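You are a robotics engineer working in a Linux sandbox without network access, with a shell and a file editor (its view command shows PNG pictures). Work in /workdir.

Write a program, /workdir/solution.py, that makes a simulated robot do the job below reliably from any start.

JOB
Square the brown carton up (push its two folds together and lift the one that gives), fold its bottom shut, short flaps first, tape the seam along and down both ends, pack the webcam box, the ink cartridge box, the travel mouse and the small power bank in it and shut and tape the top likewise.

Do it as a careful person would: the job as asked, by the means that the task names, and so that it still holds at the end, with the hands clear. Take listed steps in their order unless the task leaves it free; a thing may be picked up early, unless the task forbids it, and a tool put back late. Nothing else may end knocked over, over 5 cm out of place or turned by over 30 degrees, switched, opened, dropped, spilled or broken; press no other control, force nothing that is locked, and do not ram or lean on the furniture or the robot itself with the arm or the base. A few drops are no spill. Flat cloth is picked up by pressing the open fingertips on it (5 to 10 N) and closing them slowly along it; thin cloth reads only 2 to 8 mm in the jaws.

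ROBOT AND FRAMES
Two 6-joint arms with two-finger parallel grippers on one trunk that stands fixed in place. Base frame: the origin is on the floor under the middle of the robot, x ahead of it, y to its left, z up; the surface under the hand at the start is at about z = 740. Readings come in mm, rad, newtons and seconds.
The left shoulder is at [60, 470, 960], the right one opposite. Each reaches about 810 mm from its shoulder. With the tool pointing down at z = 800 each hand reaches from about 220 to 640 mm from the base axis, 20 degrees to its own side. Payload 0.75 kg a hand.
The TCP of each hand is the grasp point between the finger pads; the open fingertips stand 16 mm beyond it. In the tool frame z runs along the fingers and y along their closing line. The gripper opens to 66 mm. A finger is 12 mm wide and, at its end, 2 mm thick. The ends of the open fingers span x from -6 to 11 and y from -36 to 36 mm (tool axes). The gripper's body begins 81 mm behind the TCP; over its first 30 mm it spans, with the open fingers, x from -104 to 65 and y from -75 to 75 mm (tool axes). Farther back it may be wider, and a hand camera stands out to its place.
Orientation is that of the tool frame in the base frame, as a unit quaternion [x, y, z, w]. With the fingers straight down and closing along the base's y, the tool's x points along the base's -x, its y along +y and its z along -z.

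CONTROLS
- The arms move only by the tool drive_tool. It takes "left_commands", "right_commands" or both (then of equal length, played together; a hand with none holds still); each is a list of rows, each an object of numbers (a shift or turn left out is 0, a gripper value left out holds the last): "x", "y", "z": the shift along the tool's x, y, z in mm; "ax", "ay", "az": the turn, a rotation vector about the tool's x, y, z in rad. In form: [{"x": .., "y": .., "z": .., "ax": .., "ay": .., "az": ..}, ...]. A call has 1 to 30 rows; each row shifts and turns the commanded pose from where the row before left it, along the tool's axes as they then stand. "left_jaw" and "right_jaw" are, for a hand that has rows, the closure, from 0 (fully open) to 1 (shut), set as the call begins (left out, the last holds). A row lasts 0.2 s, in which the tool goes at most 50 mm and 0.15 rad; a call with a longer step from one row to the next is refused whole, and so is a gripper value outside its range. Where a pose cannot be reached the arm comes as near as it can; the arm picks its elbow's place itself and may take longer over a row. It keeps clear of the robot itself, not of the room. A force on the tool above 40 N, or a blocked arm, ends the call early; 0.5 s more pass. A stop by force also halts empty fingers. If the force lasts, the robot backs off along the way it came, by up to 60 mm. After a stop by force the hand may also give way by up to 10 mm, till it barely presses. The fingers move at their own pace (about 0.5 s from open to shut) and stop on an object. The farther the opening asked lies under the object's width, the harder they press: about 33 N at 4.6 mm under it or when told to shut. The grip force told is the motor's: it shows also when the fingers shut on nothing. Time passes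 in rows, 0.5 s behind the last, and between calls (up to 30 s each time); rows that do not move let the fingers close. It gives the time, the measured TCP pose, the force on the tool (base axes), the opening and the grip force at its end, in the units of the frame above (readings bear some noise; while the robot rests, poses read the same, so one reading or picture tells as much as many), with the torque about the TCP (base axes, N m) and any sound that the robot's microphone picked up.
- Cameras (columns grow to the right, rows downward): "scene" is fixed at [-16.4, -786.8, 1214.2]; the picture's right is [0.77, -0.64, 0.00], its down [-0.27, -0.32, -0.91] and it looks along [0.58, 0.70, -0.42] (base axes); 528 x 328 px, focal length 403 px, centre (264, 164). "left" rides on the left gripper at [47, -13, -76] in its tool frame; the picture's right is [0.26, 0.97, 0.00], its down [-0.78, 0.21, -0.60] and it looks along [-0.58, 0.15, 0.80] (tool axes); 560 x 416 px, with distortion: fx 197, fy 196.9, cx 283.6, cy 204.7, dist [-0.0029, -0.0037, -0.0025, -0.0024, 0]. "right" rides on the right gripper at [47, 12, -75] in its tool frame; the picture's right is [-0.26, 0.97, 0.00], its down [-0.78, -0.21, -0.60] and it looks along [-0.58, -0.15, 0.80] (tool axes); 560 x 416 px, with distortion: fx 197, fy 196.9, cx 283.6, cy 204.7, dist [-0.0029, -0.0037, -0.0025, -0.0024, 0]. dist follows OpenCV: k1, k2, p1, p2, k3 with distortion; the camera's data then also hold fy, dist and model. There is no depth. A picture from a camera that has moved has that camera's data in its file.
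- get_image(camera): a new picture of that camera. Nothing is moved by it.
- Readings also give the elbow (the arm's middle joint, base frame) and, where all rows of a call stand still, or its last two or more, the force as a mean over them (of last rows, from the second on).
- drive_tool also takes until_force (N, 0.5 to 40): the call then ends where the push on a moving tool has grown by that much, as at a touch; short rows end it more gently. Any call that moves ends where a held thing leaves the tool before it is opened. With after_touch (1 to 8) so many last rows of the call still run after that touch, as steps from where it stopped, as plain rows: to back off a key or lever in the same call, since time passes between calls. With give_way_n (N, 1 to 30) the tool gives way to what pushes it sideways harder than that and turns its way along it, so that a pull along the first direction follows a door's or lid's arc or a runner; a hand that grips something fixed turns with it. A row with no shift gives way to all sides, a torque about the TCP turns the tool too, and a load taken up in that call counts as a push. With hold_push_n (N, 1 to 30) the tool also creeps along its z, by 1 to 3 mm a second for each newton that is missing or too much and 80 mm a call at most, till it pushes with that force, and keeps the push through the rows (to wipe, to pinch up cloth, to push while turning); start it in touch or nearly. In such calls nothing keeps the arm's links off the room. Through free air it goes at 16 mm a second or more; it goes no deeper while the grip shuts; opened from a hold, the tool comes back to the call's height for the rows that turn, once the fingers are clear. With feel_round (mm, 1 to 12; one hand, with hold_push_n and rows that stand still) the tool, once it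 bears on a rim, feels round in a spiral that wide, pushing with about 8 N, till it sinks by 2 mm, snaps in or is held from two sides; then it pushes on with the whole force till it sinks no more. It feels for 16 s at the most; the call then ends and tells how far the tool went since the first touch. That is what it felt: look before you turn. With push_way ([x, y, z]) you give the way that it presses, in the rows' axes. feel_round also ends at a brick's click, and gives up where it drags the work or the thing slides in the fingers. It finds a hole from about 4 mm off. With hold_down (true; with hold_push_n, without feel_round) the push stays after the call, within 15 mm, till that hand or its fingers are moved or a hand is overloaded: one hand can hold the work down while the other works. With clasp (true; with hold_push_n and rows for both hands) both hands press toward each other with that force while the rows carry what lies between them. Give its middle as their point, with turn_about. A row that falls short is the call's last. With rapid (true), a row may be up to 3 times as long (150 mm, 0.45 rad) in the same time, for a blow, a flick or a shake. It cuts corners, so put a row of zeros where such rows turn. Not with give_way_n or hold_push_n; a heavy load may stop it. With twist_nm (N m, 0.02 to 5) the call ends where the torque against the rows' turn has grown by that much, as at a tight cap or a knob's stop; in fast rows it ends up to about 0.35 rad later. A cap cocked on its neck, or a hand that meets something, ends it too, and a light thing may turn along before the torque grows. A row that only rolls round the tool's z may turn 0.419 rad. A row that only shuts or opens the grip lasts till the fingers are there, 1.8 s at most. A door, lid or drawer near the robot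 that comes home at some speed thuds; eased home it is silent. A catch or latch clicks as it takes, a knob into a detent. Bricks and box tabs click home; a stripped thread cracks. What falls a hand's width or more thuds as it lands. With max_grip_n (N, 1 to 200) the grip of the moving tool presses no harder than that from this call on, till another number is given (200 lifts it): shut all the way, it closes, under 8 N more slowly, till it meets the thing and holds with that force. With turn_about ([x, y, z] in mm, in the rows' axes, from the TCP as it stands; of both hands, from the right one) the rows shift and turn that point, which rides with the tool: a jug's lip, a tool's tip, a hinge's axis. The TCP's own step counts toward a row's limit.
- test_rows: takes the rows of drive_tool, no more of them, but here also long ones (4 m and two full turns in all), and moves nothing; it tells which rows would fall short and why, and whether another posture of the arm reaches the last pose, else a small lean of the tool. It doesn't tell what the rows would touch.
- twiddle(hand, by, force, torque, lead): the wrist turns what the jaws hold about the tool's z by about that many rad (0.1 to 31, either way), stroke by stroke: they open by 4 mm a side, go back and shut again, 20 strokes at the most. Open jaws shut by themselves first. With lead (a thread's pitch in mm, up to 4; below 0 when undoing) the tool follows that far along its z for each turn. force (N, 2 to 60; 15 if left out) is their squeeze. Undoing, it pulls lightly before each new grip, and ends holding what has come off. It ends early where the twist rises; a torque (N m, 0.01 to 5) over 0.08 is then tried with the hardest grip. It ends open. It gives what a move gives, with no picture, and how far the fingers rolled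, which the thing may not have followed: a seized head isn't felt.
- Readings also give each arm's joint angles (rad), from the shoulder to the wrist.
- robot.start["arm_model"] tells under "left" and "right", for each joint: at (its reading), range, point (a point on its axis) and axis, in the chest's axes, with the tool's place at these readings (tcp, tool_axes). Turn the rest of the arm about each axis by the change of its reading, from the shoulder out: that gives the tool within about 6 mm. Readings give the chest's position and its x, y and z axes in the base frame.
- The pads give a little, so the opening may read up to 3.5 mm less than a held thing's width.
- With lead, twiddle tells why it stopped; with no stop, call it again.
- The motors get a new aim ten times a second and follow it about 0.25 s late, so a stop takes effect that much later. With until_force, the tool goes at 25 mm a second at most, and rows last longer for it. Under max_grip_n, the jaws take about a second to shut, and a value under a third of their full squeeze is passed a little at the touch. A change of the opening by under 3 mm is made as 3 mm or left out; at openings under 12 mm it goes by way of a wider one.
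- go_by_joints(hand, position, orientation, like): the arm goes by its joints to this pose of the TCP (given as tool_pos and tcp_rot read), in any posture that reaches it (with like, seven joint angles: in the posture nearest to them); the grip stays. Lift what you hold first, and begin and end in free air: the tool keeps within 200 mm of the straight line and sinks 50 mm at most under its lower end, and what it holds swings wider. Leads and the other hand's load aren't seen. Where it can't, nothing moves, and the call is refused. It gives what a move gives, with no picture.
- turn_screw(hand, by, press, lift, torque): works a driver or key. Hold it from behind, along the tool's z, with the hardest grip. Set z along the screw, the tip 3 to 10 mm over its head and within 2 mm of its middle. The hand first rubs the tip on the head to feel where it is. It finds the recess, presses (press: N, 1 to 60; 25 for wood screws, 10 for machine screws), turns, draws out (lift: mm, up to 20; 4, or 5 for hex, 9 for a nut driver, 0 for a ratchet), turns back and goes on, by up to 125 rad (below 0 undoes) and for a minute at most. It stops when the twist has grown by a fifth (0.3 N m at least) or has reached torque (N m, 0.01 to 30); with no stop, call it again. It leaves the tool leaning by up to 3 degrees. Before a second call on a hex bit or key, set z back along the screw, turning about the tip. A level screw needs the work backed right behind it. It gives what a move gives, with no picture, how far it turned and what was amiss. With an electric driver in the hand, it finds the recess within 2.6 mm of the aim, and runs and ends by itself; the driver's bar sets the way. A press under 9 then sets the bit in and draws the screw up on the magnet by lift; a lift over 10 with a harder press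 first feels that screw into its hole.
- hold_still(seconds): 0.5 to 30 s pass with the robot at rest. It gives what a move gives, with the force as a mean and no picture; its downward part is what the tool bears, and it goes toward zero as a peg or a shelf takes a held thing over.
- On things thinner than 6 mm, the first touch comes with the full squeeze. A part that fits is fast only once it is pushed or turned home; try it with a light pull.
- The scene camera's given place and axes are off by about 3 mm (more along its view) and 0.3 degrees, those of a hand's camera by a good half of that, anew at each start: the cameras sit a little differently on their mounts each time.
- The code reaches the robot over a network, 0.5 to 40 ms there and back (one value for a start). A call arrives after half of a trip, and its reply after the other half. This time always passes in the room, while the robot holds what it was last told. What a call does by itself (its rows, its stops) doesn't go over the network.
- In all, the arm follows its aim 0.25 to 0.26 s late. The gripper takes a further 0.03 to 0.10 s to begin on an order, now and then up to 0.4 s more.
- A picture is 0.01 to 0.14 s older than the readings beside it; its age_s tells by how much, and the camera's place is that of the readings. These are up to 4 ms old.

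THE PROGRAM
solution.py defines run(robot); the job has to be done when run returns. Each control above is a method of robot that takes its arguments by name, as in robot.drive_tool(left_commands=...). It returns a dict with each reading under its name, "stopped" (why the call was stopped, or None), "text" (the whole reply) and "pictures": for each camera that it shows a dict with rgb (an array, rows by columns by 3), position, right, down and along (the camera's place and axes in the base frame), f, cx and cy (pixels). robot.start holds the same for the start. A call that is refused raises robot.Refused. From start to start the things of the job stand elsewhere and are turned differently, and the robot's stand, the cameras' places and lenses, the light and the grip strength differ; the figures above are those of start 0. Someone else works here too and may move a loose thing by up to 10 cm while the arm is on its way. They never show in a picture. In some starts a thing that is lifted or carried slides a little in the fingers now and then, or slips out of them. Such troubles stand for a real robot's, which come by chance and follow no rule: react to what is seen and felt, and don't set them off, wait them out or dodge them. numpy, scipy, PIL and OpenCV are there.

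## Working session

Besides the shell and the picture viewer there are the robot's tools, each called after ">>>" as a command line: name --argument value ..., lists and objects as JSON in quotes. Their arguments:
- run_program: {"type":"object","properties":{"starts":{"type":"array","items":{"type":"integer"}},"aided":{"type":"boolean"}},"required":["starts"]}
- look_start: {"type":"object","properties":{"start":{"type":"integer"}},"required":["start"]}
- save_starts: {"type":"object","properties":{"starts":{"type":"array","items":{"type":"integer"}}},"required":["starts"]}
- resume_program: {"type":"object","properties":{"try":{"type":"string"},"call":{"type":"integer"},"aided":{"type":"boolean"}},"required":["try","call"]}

Start 0 reads:
clock: 0.0
left_tool_pos: [345.8, 68.8, 1030.6]
left_tcp_rot: [0.003, 1.0, 0.01, -0.007]
left_force: [0.7, -0.3, 0.8]
left_moment: [0.05, 0.04, 0.01]
left_opening: 66.0
left_finger_force: 0.1
left_joint angles: [0.951, 0.517, 0.0, 0.923, 0.0, 1.726, 0.946]
left_elbow: [175.9, 307.1, 1191.0]
right_tool_pos: [426.7, -338.9, 1016.7]
right_tcp_rot: [-0.001, 1.0, -0.003, -0.01]
right_force: [0.3, 0.4, 0.0]
right_moment: [-0.03, -0.04, 0.03]
right_opening: 66.0
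right_finger_force: 0.0
right_joint angles: [0.342, 0.122, 0.0, 1.564, 0.002, 1.477, 0.34]
right_elbow: [150.1, -438.0, 1250.9]
chest position: [0.1, 0.1, 959.8]
chest axes: [[1.0, 0.0, 0.0], [0.0, 1.0, 0.0], [0.0, 0.0, 1.0]]
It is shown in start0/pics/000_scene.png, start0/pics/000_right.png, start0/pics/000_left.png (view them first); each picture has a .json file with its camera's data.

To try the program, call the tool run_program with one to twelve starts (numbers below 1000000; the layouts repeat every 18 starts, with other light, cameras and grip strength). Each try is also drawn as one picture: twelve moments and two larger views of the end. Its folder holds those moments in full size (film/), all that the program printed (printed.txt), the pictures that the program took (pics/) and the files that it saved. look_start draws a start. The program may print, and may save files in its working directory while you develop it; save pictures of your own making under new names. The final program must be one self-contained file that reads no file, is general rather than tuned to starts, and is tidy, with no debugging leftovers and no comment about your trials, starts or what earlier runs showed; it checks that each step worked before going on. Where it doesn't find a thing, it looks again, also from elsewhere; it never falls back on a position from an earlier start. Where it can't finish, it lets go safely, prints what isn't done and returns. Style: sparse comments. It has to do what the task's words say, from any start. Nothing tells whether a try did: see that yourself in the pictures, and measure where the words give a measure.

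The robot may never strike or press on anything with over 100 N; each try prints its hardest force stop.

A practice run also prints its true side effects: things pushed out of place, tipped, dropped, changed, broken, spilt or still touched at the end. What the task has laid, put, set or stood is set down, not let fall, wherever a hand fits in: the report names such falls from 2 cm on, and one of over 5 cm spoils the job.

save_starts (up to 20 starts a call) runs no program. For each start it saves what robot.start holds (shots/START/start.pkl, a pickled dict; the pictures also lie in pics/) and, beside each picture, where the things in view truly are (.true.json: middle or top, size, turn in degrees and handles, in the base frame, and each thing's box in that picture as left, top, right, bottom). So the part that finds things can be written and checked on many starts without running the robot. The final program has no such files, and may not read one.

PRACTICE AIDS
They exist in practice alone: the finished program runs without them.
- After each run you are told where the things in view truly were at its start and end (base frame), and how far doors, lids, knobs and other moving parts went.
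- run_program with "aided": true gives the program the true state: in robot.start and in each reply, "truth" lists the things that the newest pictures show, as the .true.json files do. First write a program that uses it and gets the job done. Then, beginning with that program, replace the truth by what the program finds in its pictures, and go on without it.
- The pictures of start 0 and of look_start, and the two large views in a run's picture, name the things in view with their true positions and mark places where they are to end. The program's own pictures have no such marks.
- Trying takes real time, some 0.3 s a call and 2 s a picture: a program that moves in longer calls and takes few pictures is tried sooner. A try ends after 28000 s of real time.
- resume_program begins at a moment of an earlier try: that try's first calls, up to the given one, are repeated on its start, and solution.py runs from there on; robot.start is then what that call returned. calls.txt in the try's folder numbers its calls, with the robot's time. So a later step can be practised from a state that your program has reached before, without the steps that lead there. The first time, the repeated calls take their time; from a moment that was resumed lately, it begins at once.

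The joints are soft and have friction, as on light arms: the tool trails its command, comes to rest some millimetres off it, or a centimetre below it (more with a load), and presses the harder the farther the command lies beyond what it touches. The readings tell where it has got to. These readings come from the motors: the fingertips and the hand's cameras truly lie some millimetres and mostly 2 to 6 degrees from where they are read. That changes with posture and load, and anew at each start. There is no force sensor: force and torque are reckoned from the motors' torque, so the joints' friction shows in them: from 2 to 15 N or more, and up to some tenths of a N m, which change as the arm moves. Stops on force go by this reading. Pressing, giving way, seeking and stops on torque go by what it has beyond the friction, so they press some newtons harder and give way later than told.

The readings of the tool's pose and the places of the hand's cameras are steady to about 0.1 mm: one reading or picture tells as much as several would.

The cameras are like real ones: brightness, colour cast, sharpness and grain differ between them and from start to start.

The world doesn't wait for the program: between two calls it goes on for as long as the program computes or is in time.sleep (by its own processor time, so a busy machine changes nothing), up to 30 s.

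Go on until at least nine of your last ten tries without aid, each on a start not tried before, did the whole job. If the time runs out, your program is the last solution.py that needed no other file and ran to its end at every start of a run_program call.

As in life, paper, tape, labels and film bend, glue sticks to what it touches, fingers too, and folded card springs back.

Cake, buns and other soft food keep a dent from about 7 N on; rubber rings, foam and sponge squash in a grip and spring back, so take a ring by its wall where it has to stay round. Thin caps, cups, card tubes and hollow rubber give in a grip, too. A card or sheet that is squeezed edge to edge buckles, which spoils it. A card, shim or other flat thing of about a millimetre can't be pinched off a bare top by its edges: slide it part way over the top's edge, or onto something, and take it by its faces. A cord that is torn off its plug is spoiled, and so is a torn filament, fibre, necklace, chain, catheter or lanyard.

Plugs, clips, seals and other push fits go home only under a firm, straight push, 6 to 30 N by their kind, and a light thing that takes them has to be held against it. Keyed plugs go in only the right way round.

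```bash
cd /workdir; ls -laR . | head -50; cat start0/pics/*.json; nproc; free -g; python3 -V; pip list 2>/dev/null | head -80
```

```text
.:
total 16
drwxr-xr-x  4 agent agent 4096 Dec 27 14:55 .
drwxr-xr-x 22 root  root  4096 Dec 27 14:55 ..
drwxr-xr-x  2 agent agent 4096 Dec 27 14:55 pics
drwxr-xr-x  3 agent agent 4096 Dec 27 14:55 start0

./pics:
total 8
drwxr-xr-x 2 agent agent 4096 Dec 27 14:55 .
drwxr-xr-x 4 agent agent 4096 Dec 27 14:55 ..

./start0:
total 12
drwxr-xr-x 3 agent agent 4096 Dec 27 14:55 .
drwxr-xr-x 4 agent agent 4096 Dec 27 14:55 ..
drwxr-xr-x 2 agent agent 4096 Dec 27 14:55 pics

./start0/pics:
total 908
drwxr-xr-x 2 agent agent   4096 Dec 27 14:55 .
drwxr-xr-x 3 agent agent   4096 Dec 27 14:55 ..
-rw-r--r-- 1 agent agent    275 Jan  1  1970 000_left.json
-rw-r--r-- 1 agent agent 289129 Jan  1  1970 000_left.png
-rw-r--r-- 1 agent agent    280 Jan  1  1970 000_right.json
-rw-r--r-- 1 agent agent 322177 Jan  1  1970 000_right.png
-rw-r--r-- 1 agent agent    196 Jan  1  1970 000_scene.json
-rw-r--r-- 1 agent agent 291334 Jan  1  1970 000_scene.png
{"position": [300.6, 55.8, 1106.3], "right": [-0.2513, 0.9676, 0.0239], "down": [0.7849, 0.1894, 0.5899], "along": [0.5663, 0.167, -0.8071], "f": 197.0, "cx": 283.6, "cy": 204.7, "fy": 196.9, "dist": [-0.0029, -0.0037, -0.0025, -0.0024, 0], "model": "radial", "age_s": 0.096}{"position": [380.7, -327.0, 1091.6], "right": [0.2539, 0.9673, -0.0084], "down": [0.7876, -0.2016, 0.5823], "along": [0.5615, -0.1544, -0.8129], "f": 197.0, "cx": 283.6, "cy": 204.7, "fy": 196.9, "dist": [-0.0029, -0.0037, -0.0025, -0.0024, 0], "model": "radial", "age_s": 0.093}{"position": [-16.4, -786.8, 1214.2], "right": [0.7694, -0.6388, 0.0], "down": [-0.2669, -0.3215, -0.9085], "along": [0.5804, 0.699, -0.4178], "f": 402.8, "cx":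 264.0, "cy": 164.0, "age_s": 0.111}2
               total        used        free      shared  buff/cache   available
Mem:               3           0           3           0           0           3
Swap:              0           0           0
Python 3.13.15
```

View /workdir/start0/pics/000_scene.png

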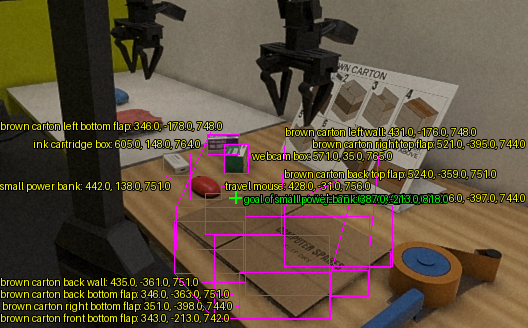

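View /workdir/start0/pics/000_right.png

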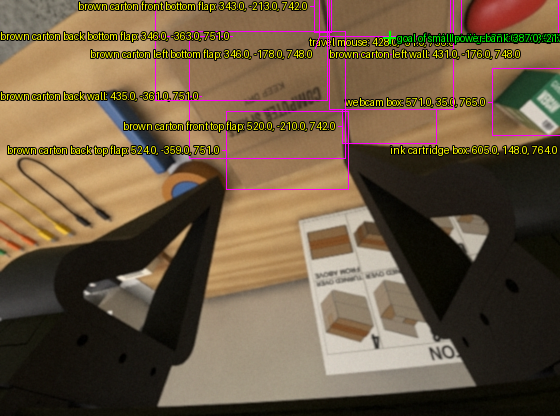

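View /workdir/start0/pics/000_left.png

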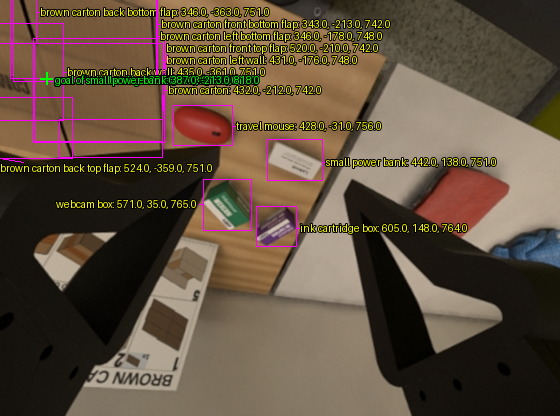

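>>> save_starts --starts '[0,1,2,3,4,5,6,7,8,9,10,11,12,13,14,15,16,17]'

```text
shots/0: start.pkl, pics/000_scene.true.json, pics/000_right.true.json, pics/000_left.true.json
shots/1: start.pkl, pics/000_scene.true.json, pics/000_right.true.json, pics/000_left.true.json
shots/2: start.pkl, pics/000_scene.true.json, pics/000_right.true.json, pics/000_left.true.json
shots/3: start.pkl, pics/000_scene.true.json, pics/000_right.true.json, pics/000_left.true.json
shots/4: start.pkl, pics/000_scene.true.json, pics/000_right.true.json, pics/000_left.true.json
shots/5: start.pkl, pics/000_scene.true.json, pics/000_right.true.json, pics/000_left.true.json
shots/6: start.pkl, pics/000_scene.true.json, pics/000_right.true.json, pics/000_left.true.json
shots/7: start.pkl, pics/000_scene.true.json, pics/000_right.true.json, pics/000_left.true.json
shots/8: start.pkl, pics/000_scene.true.json, pics/000_right.true.json, pics/000_left.true.json
shots/9: start.pkl, pics/000_scene.true.json, pics/000_right.true.json, pics/000_left.true.json
shots/10: start.pkl, pics/000_scene.true.json, pics/000_right.true.json, pics/000_left.true.json
shots/11: start.pkl, pics/000_scene.true.json, pics/000_right.true.json, pics/000_left.true.json
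shots/12: start.pkl, pics/000_scene.true.json, pics/000_right.true.json, pics/000_left.true.json
shots/13: start.pkl, pics/000_scene.true.json, pics/000_right.true.json, pics/000_left.true.json
shots/14: start.pkl, pics/000_scene.true.json, pics/000_right.true.json, pics/000_left.true.json
shots/15: start.pkl, pics/000_scene.true.json, pics/000_right.true.json, pics/000_left.true.json
shots/16: start.pkl, pics/000_scene.true.json, pics/000_right.true.json, pics/000_left.true.json
shots/17: start.pkl, pics/000_scene.true.json, pics/000_right.true.json, pics/000_left.true.json
```

```bash
cd /workdir; ls -R shots/0; python3 -c "
import pickle,json
d=pickle.load(open('shots/0/start.pkl','rb'))
for k,v in d.items():
    if k=='pictures':
        for c,p in v.items(): print(c,{a:(b if a!='rgb' else b.shape) for a,b in p.items()})
    else: print(k,repr(v))
"; cat shots/0/pics/000_scene.true.json; python3 -c "import numpy,scipy,cv2,PIL;print(numpy.__version__,scipy.__version__,cv2.__version__,PIL.__version__)"; python3 -c "import mujoco"; python3 -c "import matplotlib"; which gcc g++ cc
```

```text
shots/0:
pics
start.pkl

shots/0/pics:
000_left.json
000_left.png
000_left.true.json
000_right.json
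000_right.png
000_right.true.json
000_scene.json
000_scene.png
000_scene.true.json
stopped None
text 'clock: 0.0\nleft_tool_pos: [345.8, 68.8, 1030.6]\nleft_tcp_rot: [0.003, 1.0, 0.01, -0.007]\nleft_force: [0.7, -0.3, 0.8]\nleft_moment: [0.05, 0.04, 0.01]\nleft_opening: 66.0\nleft_finger_force: 0.1\nleft_joint angles: [0.951, 0.517, 0.0, 0.923, 0.0, 1.726, 0.946]\nleft_elbow: [175.9, 307.1, 1191.0]\nright_tool_pos: [426.7, -338.9, 1016.7]\nright_tcp_rot: [-0.001, 1.0, -0.003, -0.01]\nright_force: [0.3, 0.4, 0.0]\nright_moment: [-0.03, -0.04, 0.03]\nright_opening: 66.0\nright_finger_force: 0.0\nright_joint angles: [0.342, 0.122, 0.0, 1.564, 0.002, 1.477, 0.34]\nright_elbow: [150.1, -438.0, 1250.9]\nchest position: [0.1, 0.1, 959.8]\nchest axes: [[1.0, 0.0, 0.0], [0.0, 1.0, 0.0], [0.0, 0.0, 1.0]]'
clock 0.0
left_tool_pos [345.8, 68.8, 1030.6]
left_tcp_rot [0.003, 1.0, 0.01, -0.007]
left_force [0.7, -0.3, 0.8]
left_moment [0.05, 0.04, 0.01]
left_opening 66.0
left_finger_force 0.1
left_joint angles [0.951, 0.517, 0.0, 0.923, 0.0, 1.726, 0.946]
left_elbow [175.9, 307.1, 1191.0]
right_tool_pos [426.7, -338.9, 1016.7]
right_tcp_rot [-0.001, 1.0, -0.003, -0.01]
right_force [0.3, 0.4, 0.0]
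right_moment [-0.03, -0.04, 0.03]
right_opening 66.0
right_finger_force 0.0
right_joint angles [0.342, 0.122, 0.0, 1.564, 0.002, 1.477, 0.34]
right_elbow [150.1, -438.0, 1250.9]
chest position [0.1, 0.1, 959.8]
chest axes [[1.0, 0.0, 0.0], [0.0, 1.0, 0.0], [0.0, 0.0, 1.0]]
scene {'position': array([ -16.4, -786.8, 1214.2]), 'right': array([ 0.7694, -0.6388,  0.    ]), 'down': array([-0.2669, -0.3215, -0.9085]), 'along': array([ 0.5804,  0.699 , -0.4178]), 'f': 402.8, 'cx': 264.0, 'cy': 164.0, 'age_s': 0.111, 'rgb': (328, 528, 3)}
right {'position': array([ 380.7, -327. , 1091.6]), 'right': array([ 0.2539,  0.9673, -0.0084]), 'down': array([ 0.7876, -0.2016,  0.5823]), 'along': array([ 0.5615, -0.1544, -0.8129]), 'f': 197.0, 'cx': 283.6, 'cy': 204.7, 'fy': 196.9, 'dist': array([-0.0029, -0.0037, -0.0025, -0.0024,  0.    ]), 'model': 'radial', 'age_s': 0.093, 'rgb': (416, 560, 3)}
left {'position': array([ 300.6,   55.8, 1106.3]), 'right': array([-0.2513,  0.9676,  0.0239]), 'down': array([0.7849, 0.1894, 0.5899]), 'along': array([ 0.5663,  0.167 , -0.8071]), 'f': 197.0, 'cx': 283.6, 'cy': 204.7, 'fy': 196.9, 'dist': array([-0.0029, -0.0037, -0.0025, -0.0024,  0.    ]), 'model': 'radial', 'age_s': 0.096, 'rgb': (416, 560, 3)}
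arm_model {'left': {'at': [0.95138, 0.51662, 0.0, 0.92398, 0.00087, 1.72596, 0.94527], 'range': [[-3.05433, 3.05433], [-1.81514, 1.22173], [0.0, 0.0], [0.03491, 3.10669], [-3.05433, 3.05433], [-1.8326, 2.19911], [-3.05433, 3.05433]], 'point': [[60.0, 470.0, -48.1], [60.0, 470.0, 0.0], [60.0, 470.0, 0.0], [176.1, 307.2, 231.4], [291.2, 145.7, 257.4], [348.8, 65.0, 270.4], [347.2, 67.1, 165.7]], 'axis': [[0.0, 0.0, -1.0], [0.8142, 0.5806, 0.0], [0.0, 0.0, 0.0], [0.8142, 0.5806, 0.0], [-0.5757, 0.8073, -0.1298], [0.8142, 0.5805, -0.0008], [0.0151, -0.0198, 0.9997]], 'slides': [False, False, False, False, False, False, False], 'tcp': [345.9, 69.0, 70.7], 'tool_axes': [[-0.9999, 0.0052, 0.0144], [0.0055, 0.9998, 0.0197], [-0.0143, 0.0198, -0.9997]]}, 'right': {'at': [0.34226, 0.12165, 0.0, 1.56329, 0.00244, 1.47742, 0.33999], 'range': [[-3.05433, 3.05433], [-1.81514, 1.22173], [0.0, 0.0], [0.03491, 3.10669], [-3.05433, 3.05433], [-1.8326, 2.19911], [-3.05433, 3.05433]], 'point': [[60.0, -470.0, -48.0], [60.0, -470.0, 0.0], [60.0, -470.0, 0.0], [150.0, -437.9, 290.6], [337.2, -371.2, 267.7], [430.7, -337.9, 256.3], [428.6, -338.4, 151.6]], 'axis': [[0.0, 0.0, 1.0], [-0.3356, 0.942, 0.0], [0.0, 0.0, 0.0], [-0.3356, 0.942, 0.0], [0.9359, 0.3334, -0.114], [-0.3354, 0.9421, 0.0024], [-0.0205, -0.0047, -0.9998]], 'slides': [False, False, False, False, False, False, False], 'tcp': [426.7, -338.8, 56.6], 'tool_axes': [[-0.9998, -0.0011, 0.0197], [-0.0012, 1.0, -0.0047], [-0.0197, -0.0047, -0.9998]]}}
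{"time_s": 0.0, "things": [{"name": "brown carton", "centre": [432.0, -212.0, 742.0], "size": [220.0, 101.0, 4.0], "yaw": -89.0, "tilt": 0, "foot_top_z": [740.0, 743.0]}, {"name": "webcam box", "centre": [571.0, 35.0, 765.0], "size": [85.0, 52.0, 50.0], "yaw": 45.0, "tilt": 0, "foot_top_z": [740.0, 790.0], "box": [224, 144, 248, 173]}, {"name": "brown carton inside", "top": [387.0, -213.0, 818.0], "size": [208.0, 138.0], "yaw": -89.0}, {"name": "ink cartridge box", "centre": [605.0, 148.0, 764.0], "size": [90.0, 36.0, 48.0], "yaw": -34.0, "tilt": 0, "foot_top_z": [740.0, 788.0], "box": [207, 134, 239, 154]}, {"name": "travel mouse", "centre": [428.0, -31.0, 756.0], "size": [55.0, 94.0, 33.0], "yaw": 2.0, "tilt": 0, "foot_top_z": [740.0, 773.0], "box": [190, 175, 221, 199]}, {"name": "small power bank", "centre": [442.0, 138.0, 751.0], "size": [98.0, 44.0, 23.0], "yaw": -98.0, "tilt": 0, "foot_top_z": [740.0, 763.0], "box": [163, 153, 190, 175]}, {"name": "brown carton back wall", "centre": [435.0, -361.0, 751.0], "moves": "turns", "axis": [-1.0, -0.02, 0.0], "pivot": [437.0, -471.0, 749.0], "now": 178.0, "shut_open": [90.0, 0.0], "box": [245, 216, 369, 295]}, {"name": "brown carton back bottom flap", "centre": [346.0, -363.0, 751.0], "handles": [[317.0, -400.0, 751.0]], "moves": "turns", "axis": [0.02, -1.0, 0.0], "pivot": [384.0, -363.0, 751.0], "now": 0.0, "shut_open": [90.0, 0.0], "box": [214, 235, 329, 318]}, {"name": "brown carton right wall", "centre": [436.0, -397.0, 744.0], "moves": "turns", "axis": [-1.0, -0.02, 0.0], "pivot": [434.0, -322.0, 743.0], "now": 2.0, "shut_open": [90.0, 0.0], "box": [331, 270, 368, 296]}, {"name": "brown carton back top flap", "centre": [524.0, -359.0, 751.0], "handles": [[553.0, -359.0, 751.0]], "moves": "turns", "axis": [-0.02, 1.0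, 0.0], "pivot": [486.0, -360.0, 751.0], "now": 0.0, "shut_open": [90.0, 0.0], "box": [284, 205, 392, 266]}, {"name": "brown carton right bottom flap", "centre": [351.0, -398.0, 744.0], "handles": [[320.0, -375.0, 744.0]], "moves": "turns", "axis": [-0.02, 1.0, -0.03], "pivot": [389.0, -398.0, 744.0], "now": -0.0, "shut_open": [90.0, 0.0], "box": [239, 272, 330, 319]}, {"name": "brown carton right top flap", "centre": [521.0, -395.0, 744.0], "handles": [[550.0, -394.0, 744.0]], "moves": "turns", "axis": [0.02, -1.0, 0.03], "pivot": [482.0, -395.0, 744.0], "now": -0.0, "shut_open": [90.0, 0.0], "box": [369, 251, 390, 267]}, {"name": "brown carton left wall", "centre": [431.0, -176.0, 748.0], "moves": "turns", "axis": [-1.0, -0.02, 0.0], "pivot": [432.0, -251.0, 749.0], "now": 2.0, "shut_open": [90.0, 0.0], "box": [205, 193, 281, 234]}, {"name": "brown carton front bottom flap", "centre": [343.0, -213.0, 742.0], "handles": [[312.0, -178.0, 742.0]], "moves": "turns", "axis": [-0.02, 1.0, 0.0], "pivot": [381.0, -213.0, 742.0], "now": 0.0, "shut_open": [90.0, 0.0], "box": [174, 221, 243, 273]}, {"name": "brown carton front top flap", "centre": [520.0, -210.0, 742.0], "handles": [[550.0, -209.0, 742.0]], "moves": "turns", "axis": [0.02, -1.0, 0.0], "pivot": [482.0, -210.0, 742.0], "now": 0.0, "shut_open": [90.0, 0.0]}, {"name": "brown carton left bottom flap", "centre": [346.0, -178.0, 748.0], "handles": [[317.0, -203.0, 749.0]], "moves": "turns", "axis": [0.02, -1.0, 0.03], "pivot": [384.0, -177.0, 748.0], "now": 0.0, "shut_open": [90.0, 0.0], "box": [176, 207, 245, 249]}]}2.3.5 1.16.1 4.12.0 12.3.0Traceback (most recent call last):
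  File "<string>", line 1, in <module>
    import matplotlib
ModuleNotFoundError: No module named 'matplotlib'
which: no gcc in (/usr/local/sbin:/usr/local/bin:/usr/sbin:/usr/bin:/sbin:/bin)
which: no g++ in (/usr/local/sbin:/usr/local/bin:/usr/sbin:/usr/bin:/sbin:/bin)
which: no cc in (/usr/local/sbin:/usr/local/bin:/usr/sbin:/usr/bin:/sbin:/bin)
```

```bash
cd /workdir; mkdir -p v; python3 -c "
import cv2,numpy as np
for k in range(2):
    ims=[cv2.imread(f'shots/{i}/pics/000_scene.png') for i in range(9*k,9*k+9)]
    cv2.imwrite(f'v/scenes{k}.png',np.vstack([np.hstack(ims[3*r:3*r+3]) for r in range(3)]))
im=cv2.imread('shots/0/pics/000_scene.png');cv2.imwrite('v/a.png',cv2.resize(im,None,fx=3,fy=3,interpolation=cv2.INTER_CUBIC))
"; python3 -c "import mujoco;print(mujoco.__version__)"; python3 -c "
import importlib.metadata as m
print([ (d.name,d.version) for d in m.distributions()])"
```

```text
3.10.0
[('opencv-python-headless', '4.12.0.88'), ('PyOpenGL', '3.1.10'), ('scipy', '1.16.1'), ('pillow', '12.3.0'), ('fsspec', '2024.12.0'), ('numpy', '2.3.5'), ('absl-py', '2.2.2'), ('glfw', '2.10.0'), ('mujoco', '3.10.0'), ('etils', '1.12.0'), ('typing_extensions', '4.15.0'), ('importlib_resources', '6.4.4'), ('zipp', '3.21.0')]
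```

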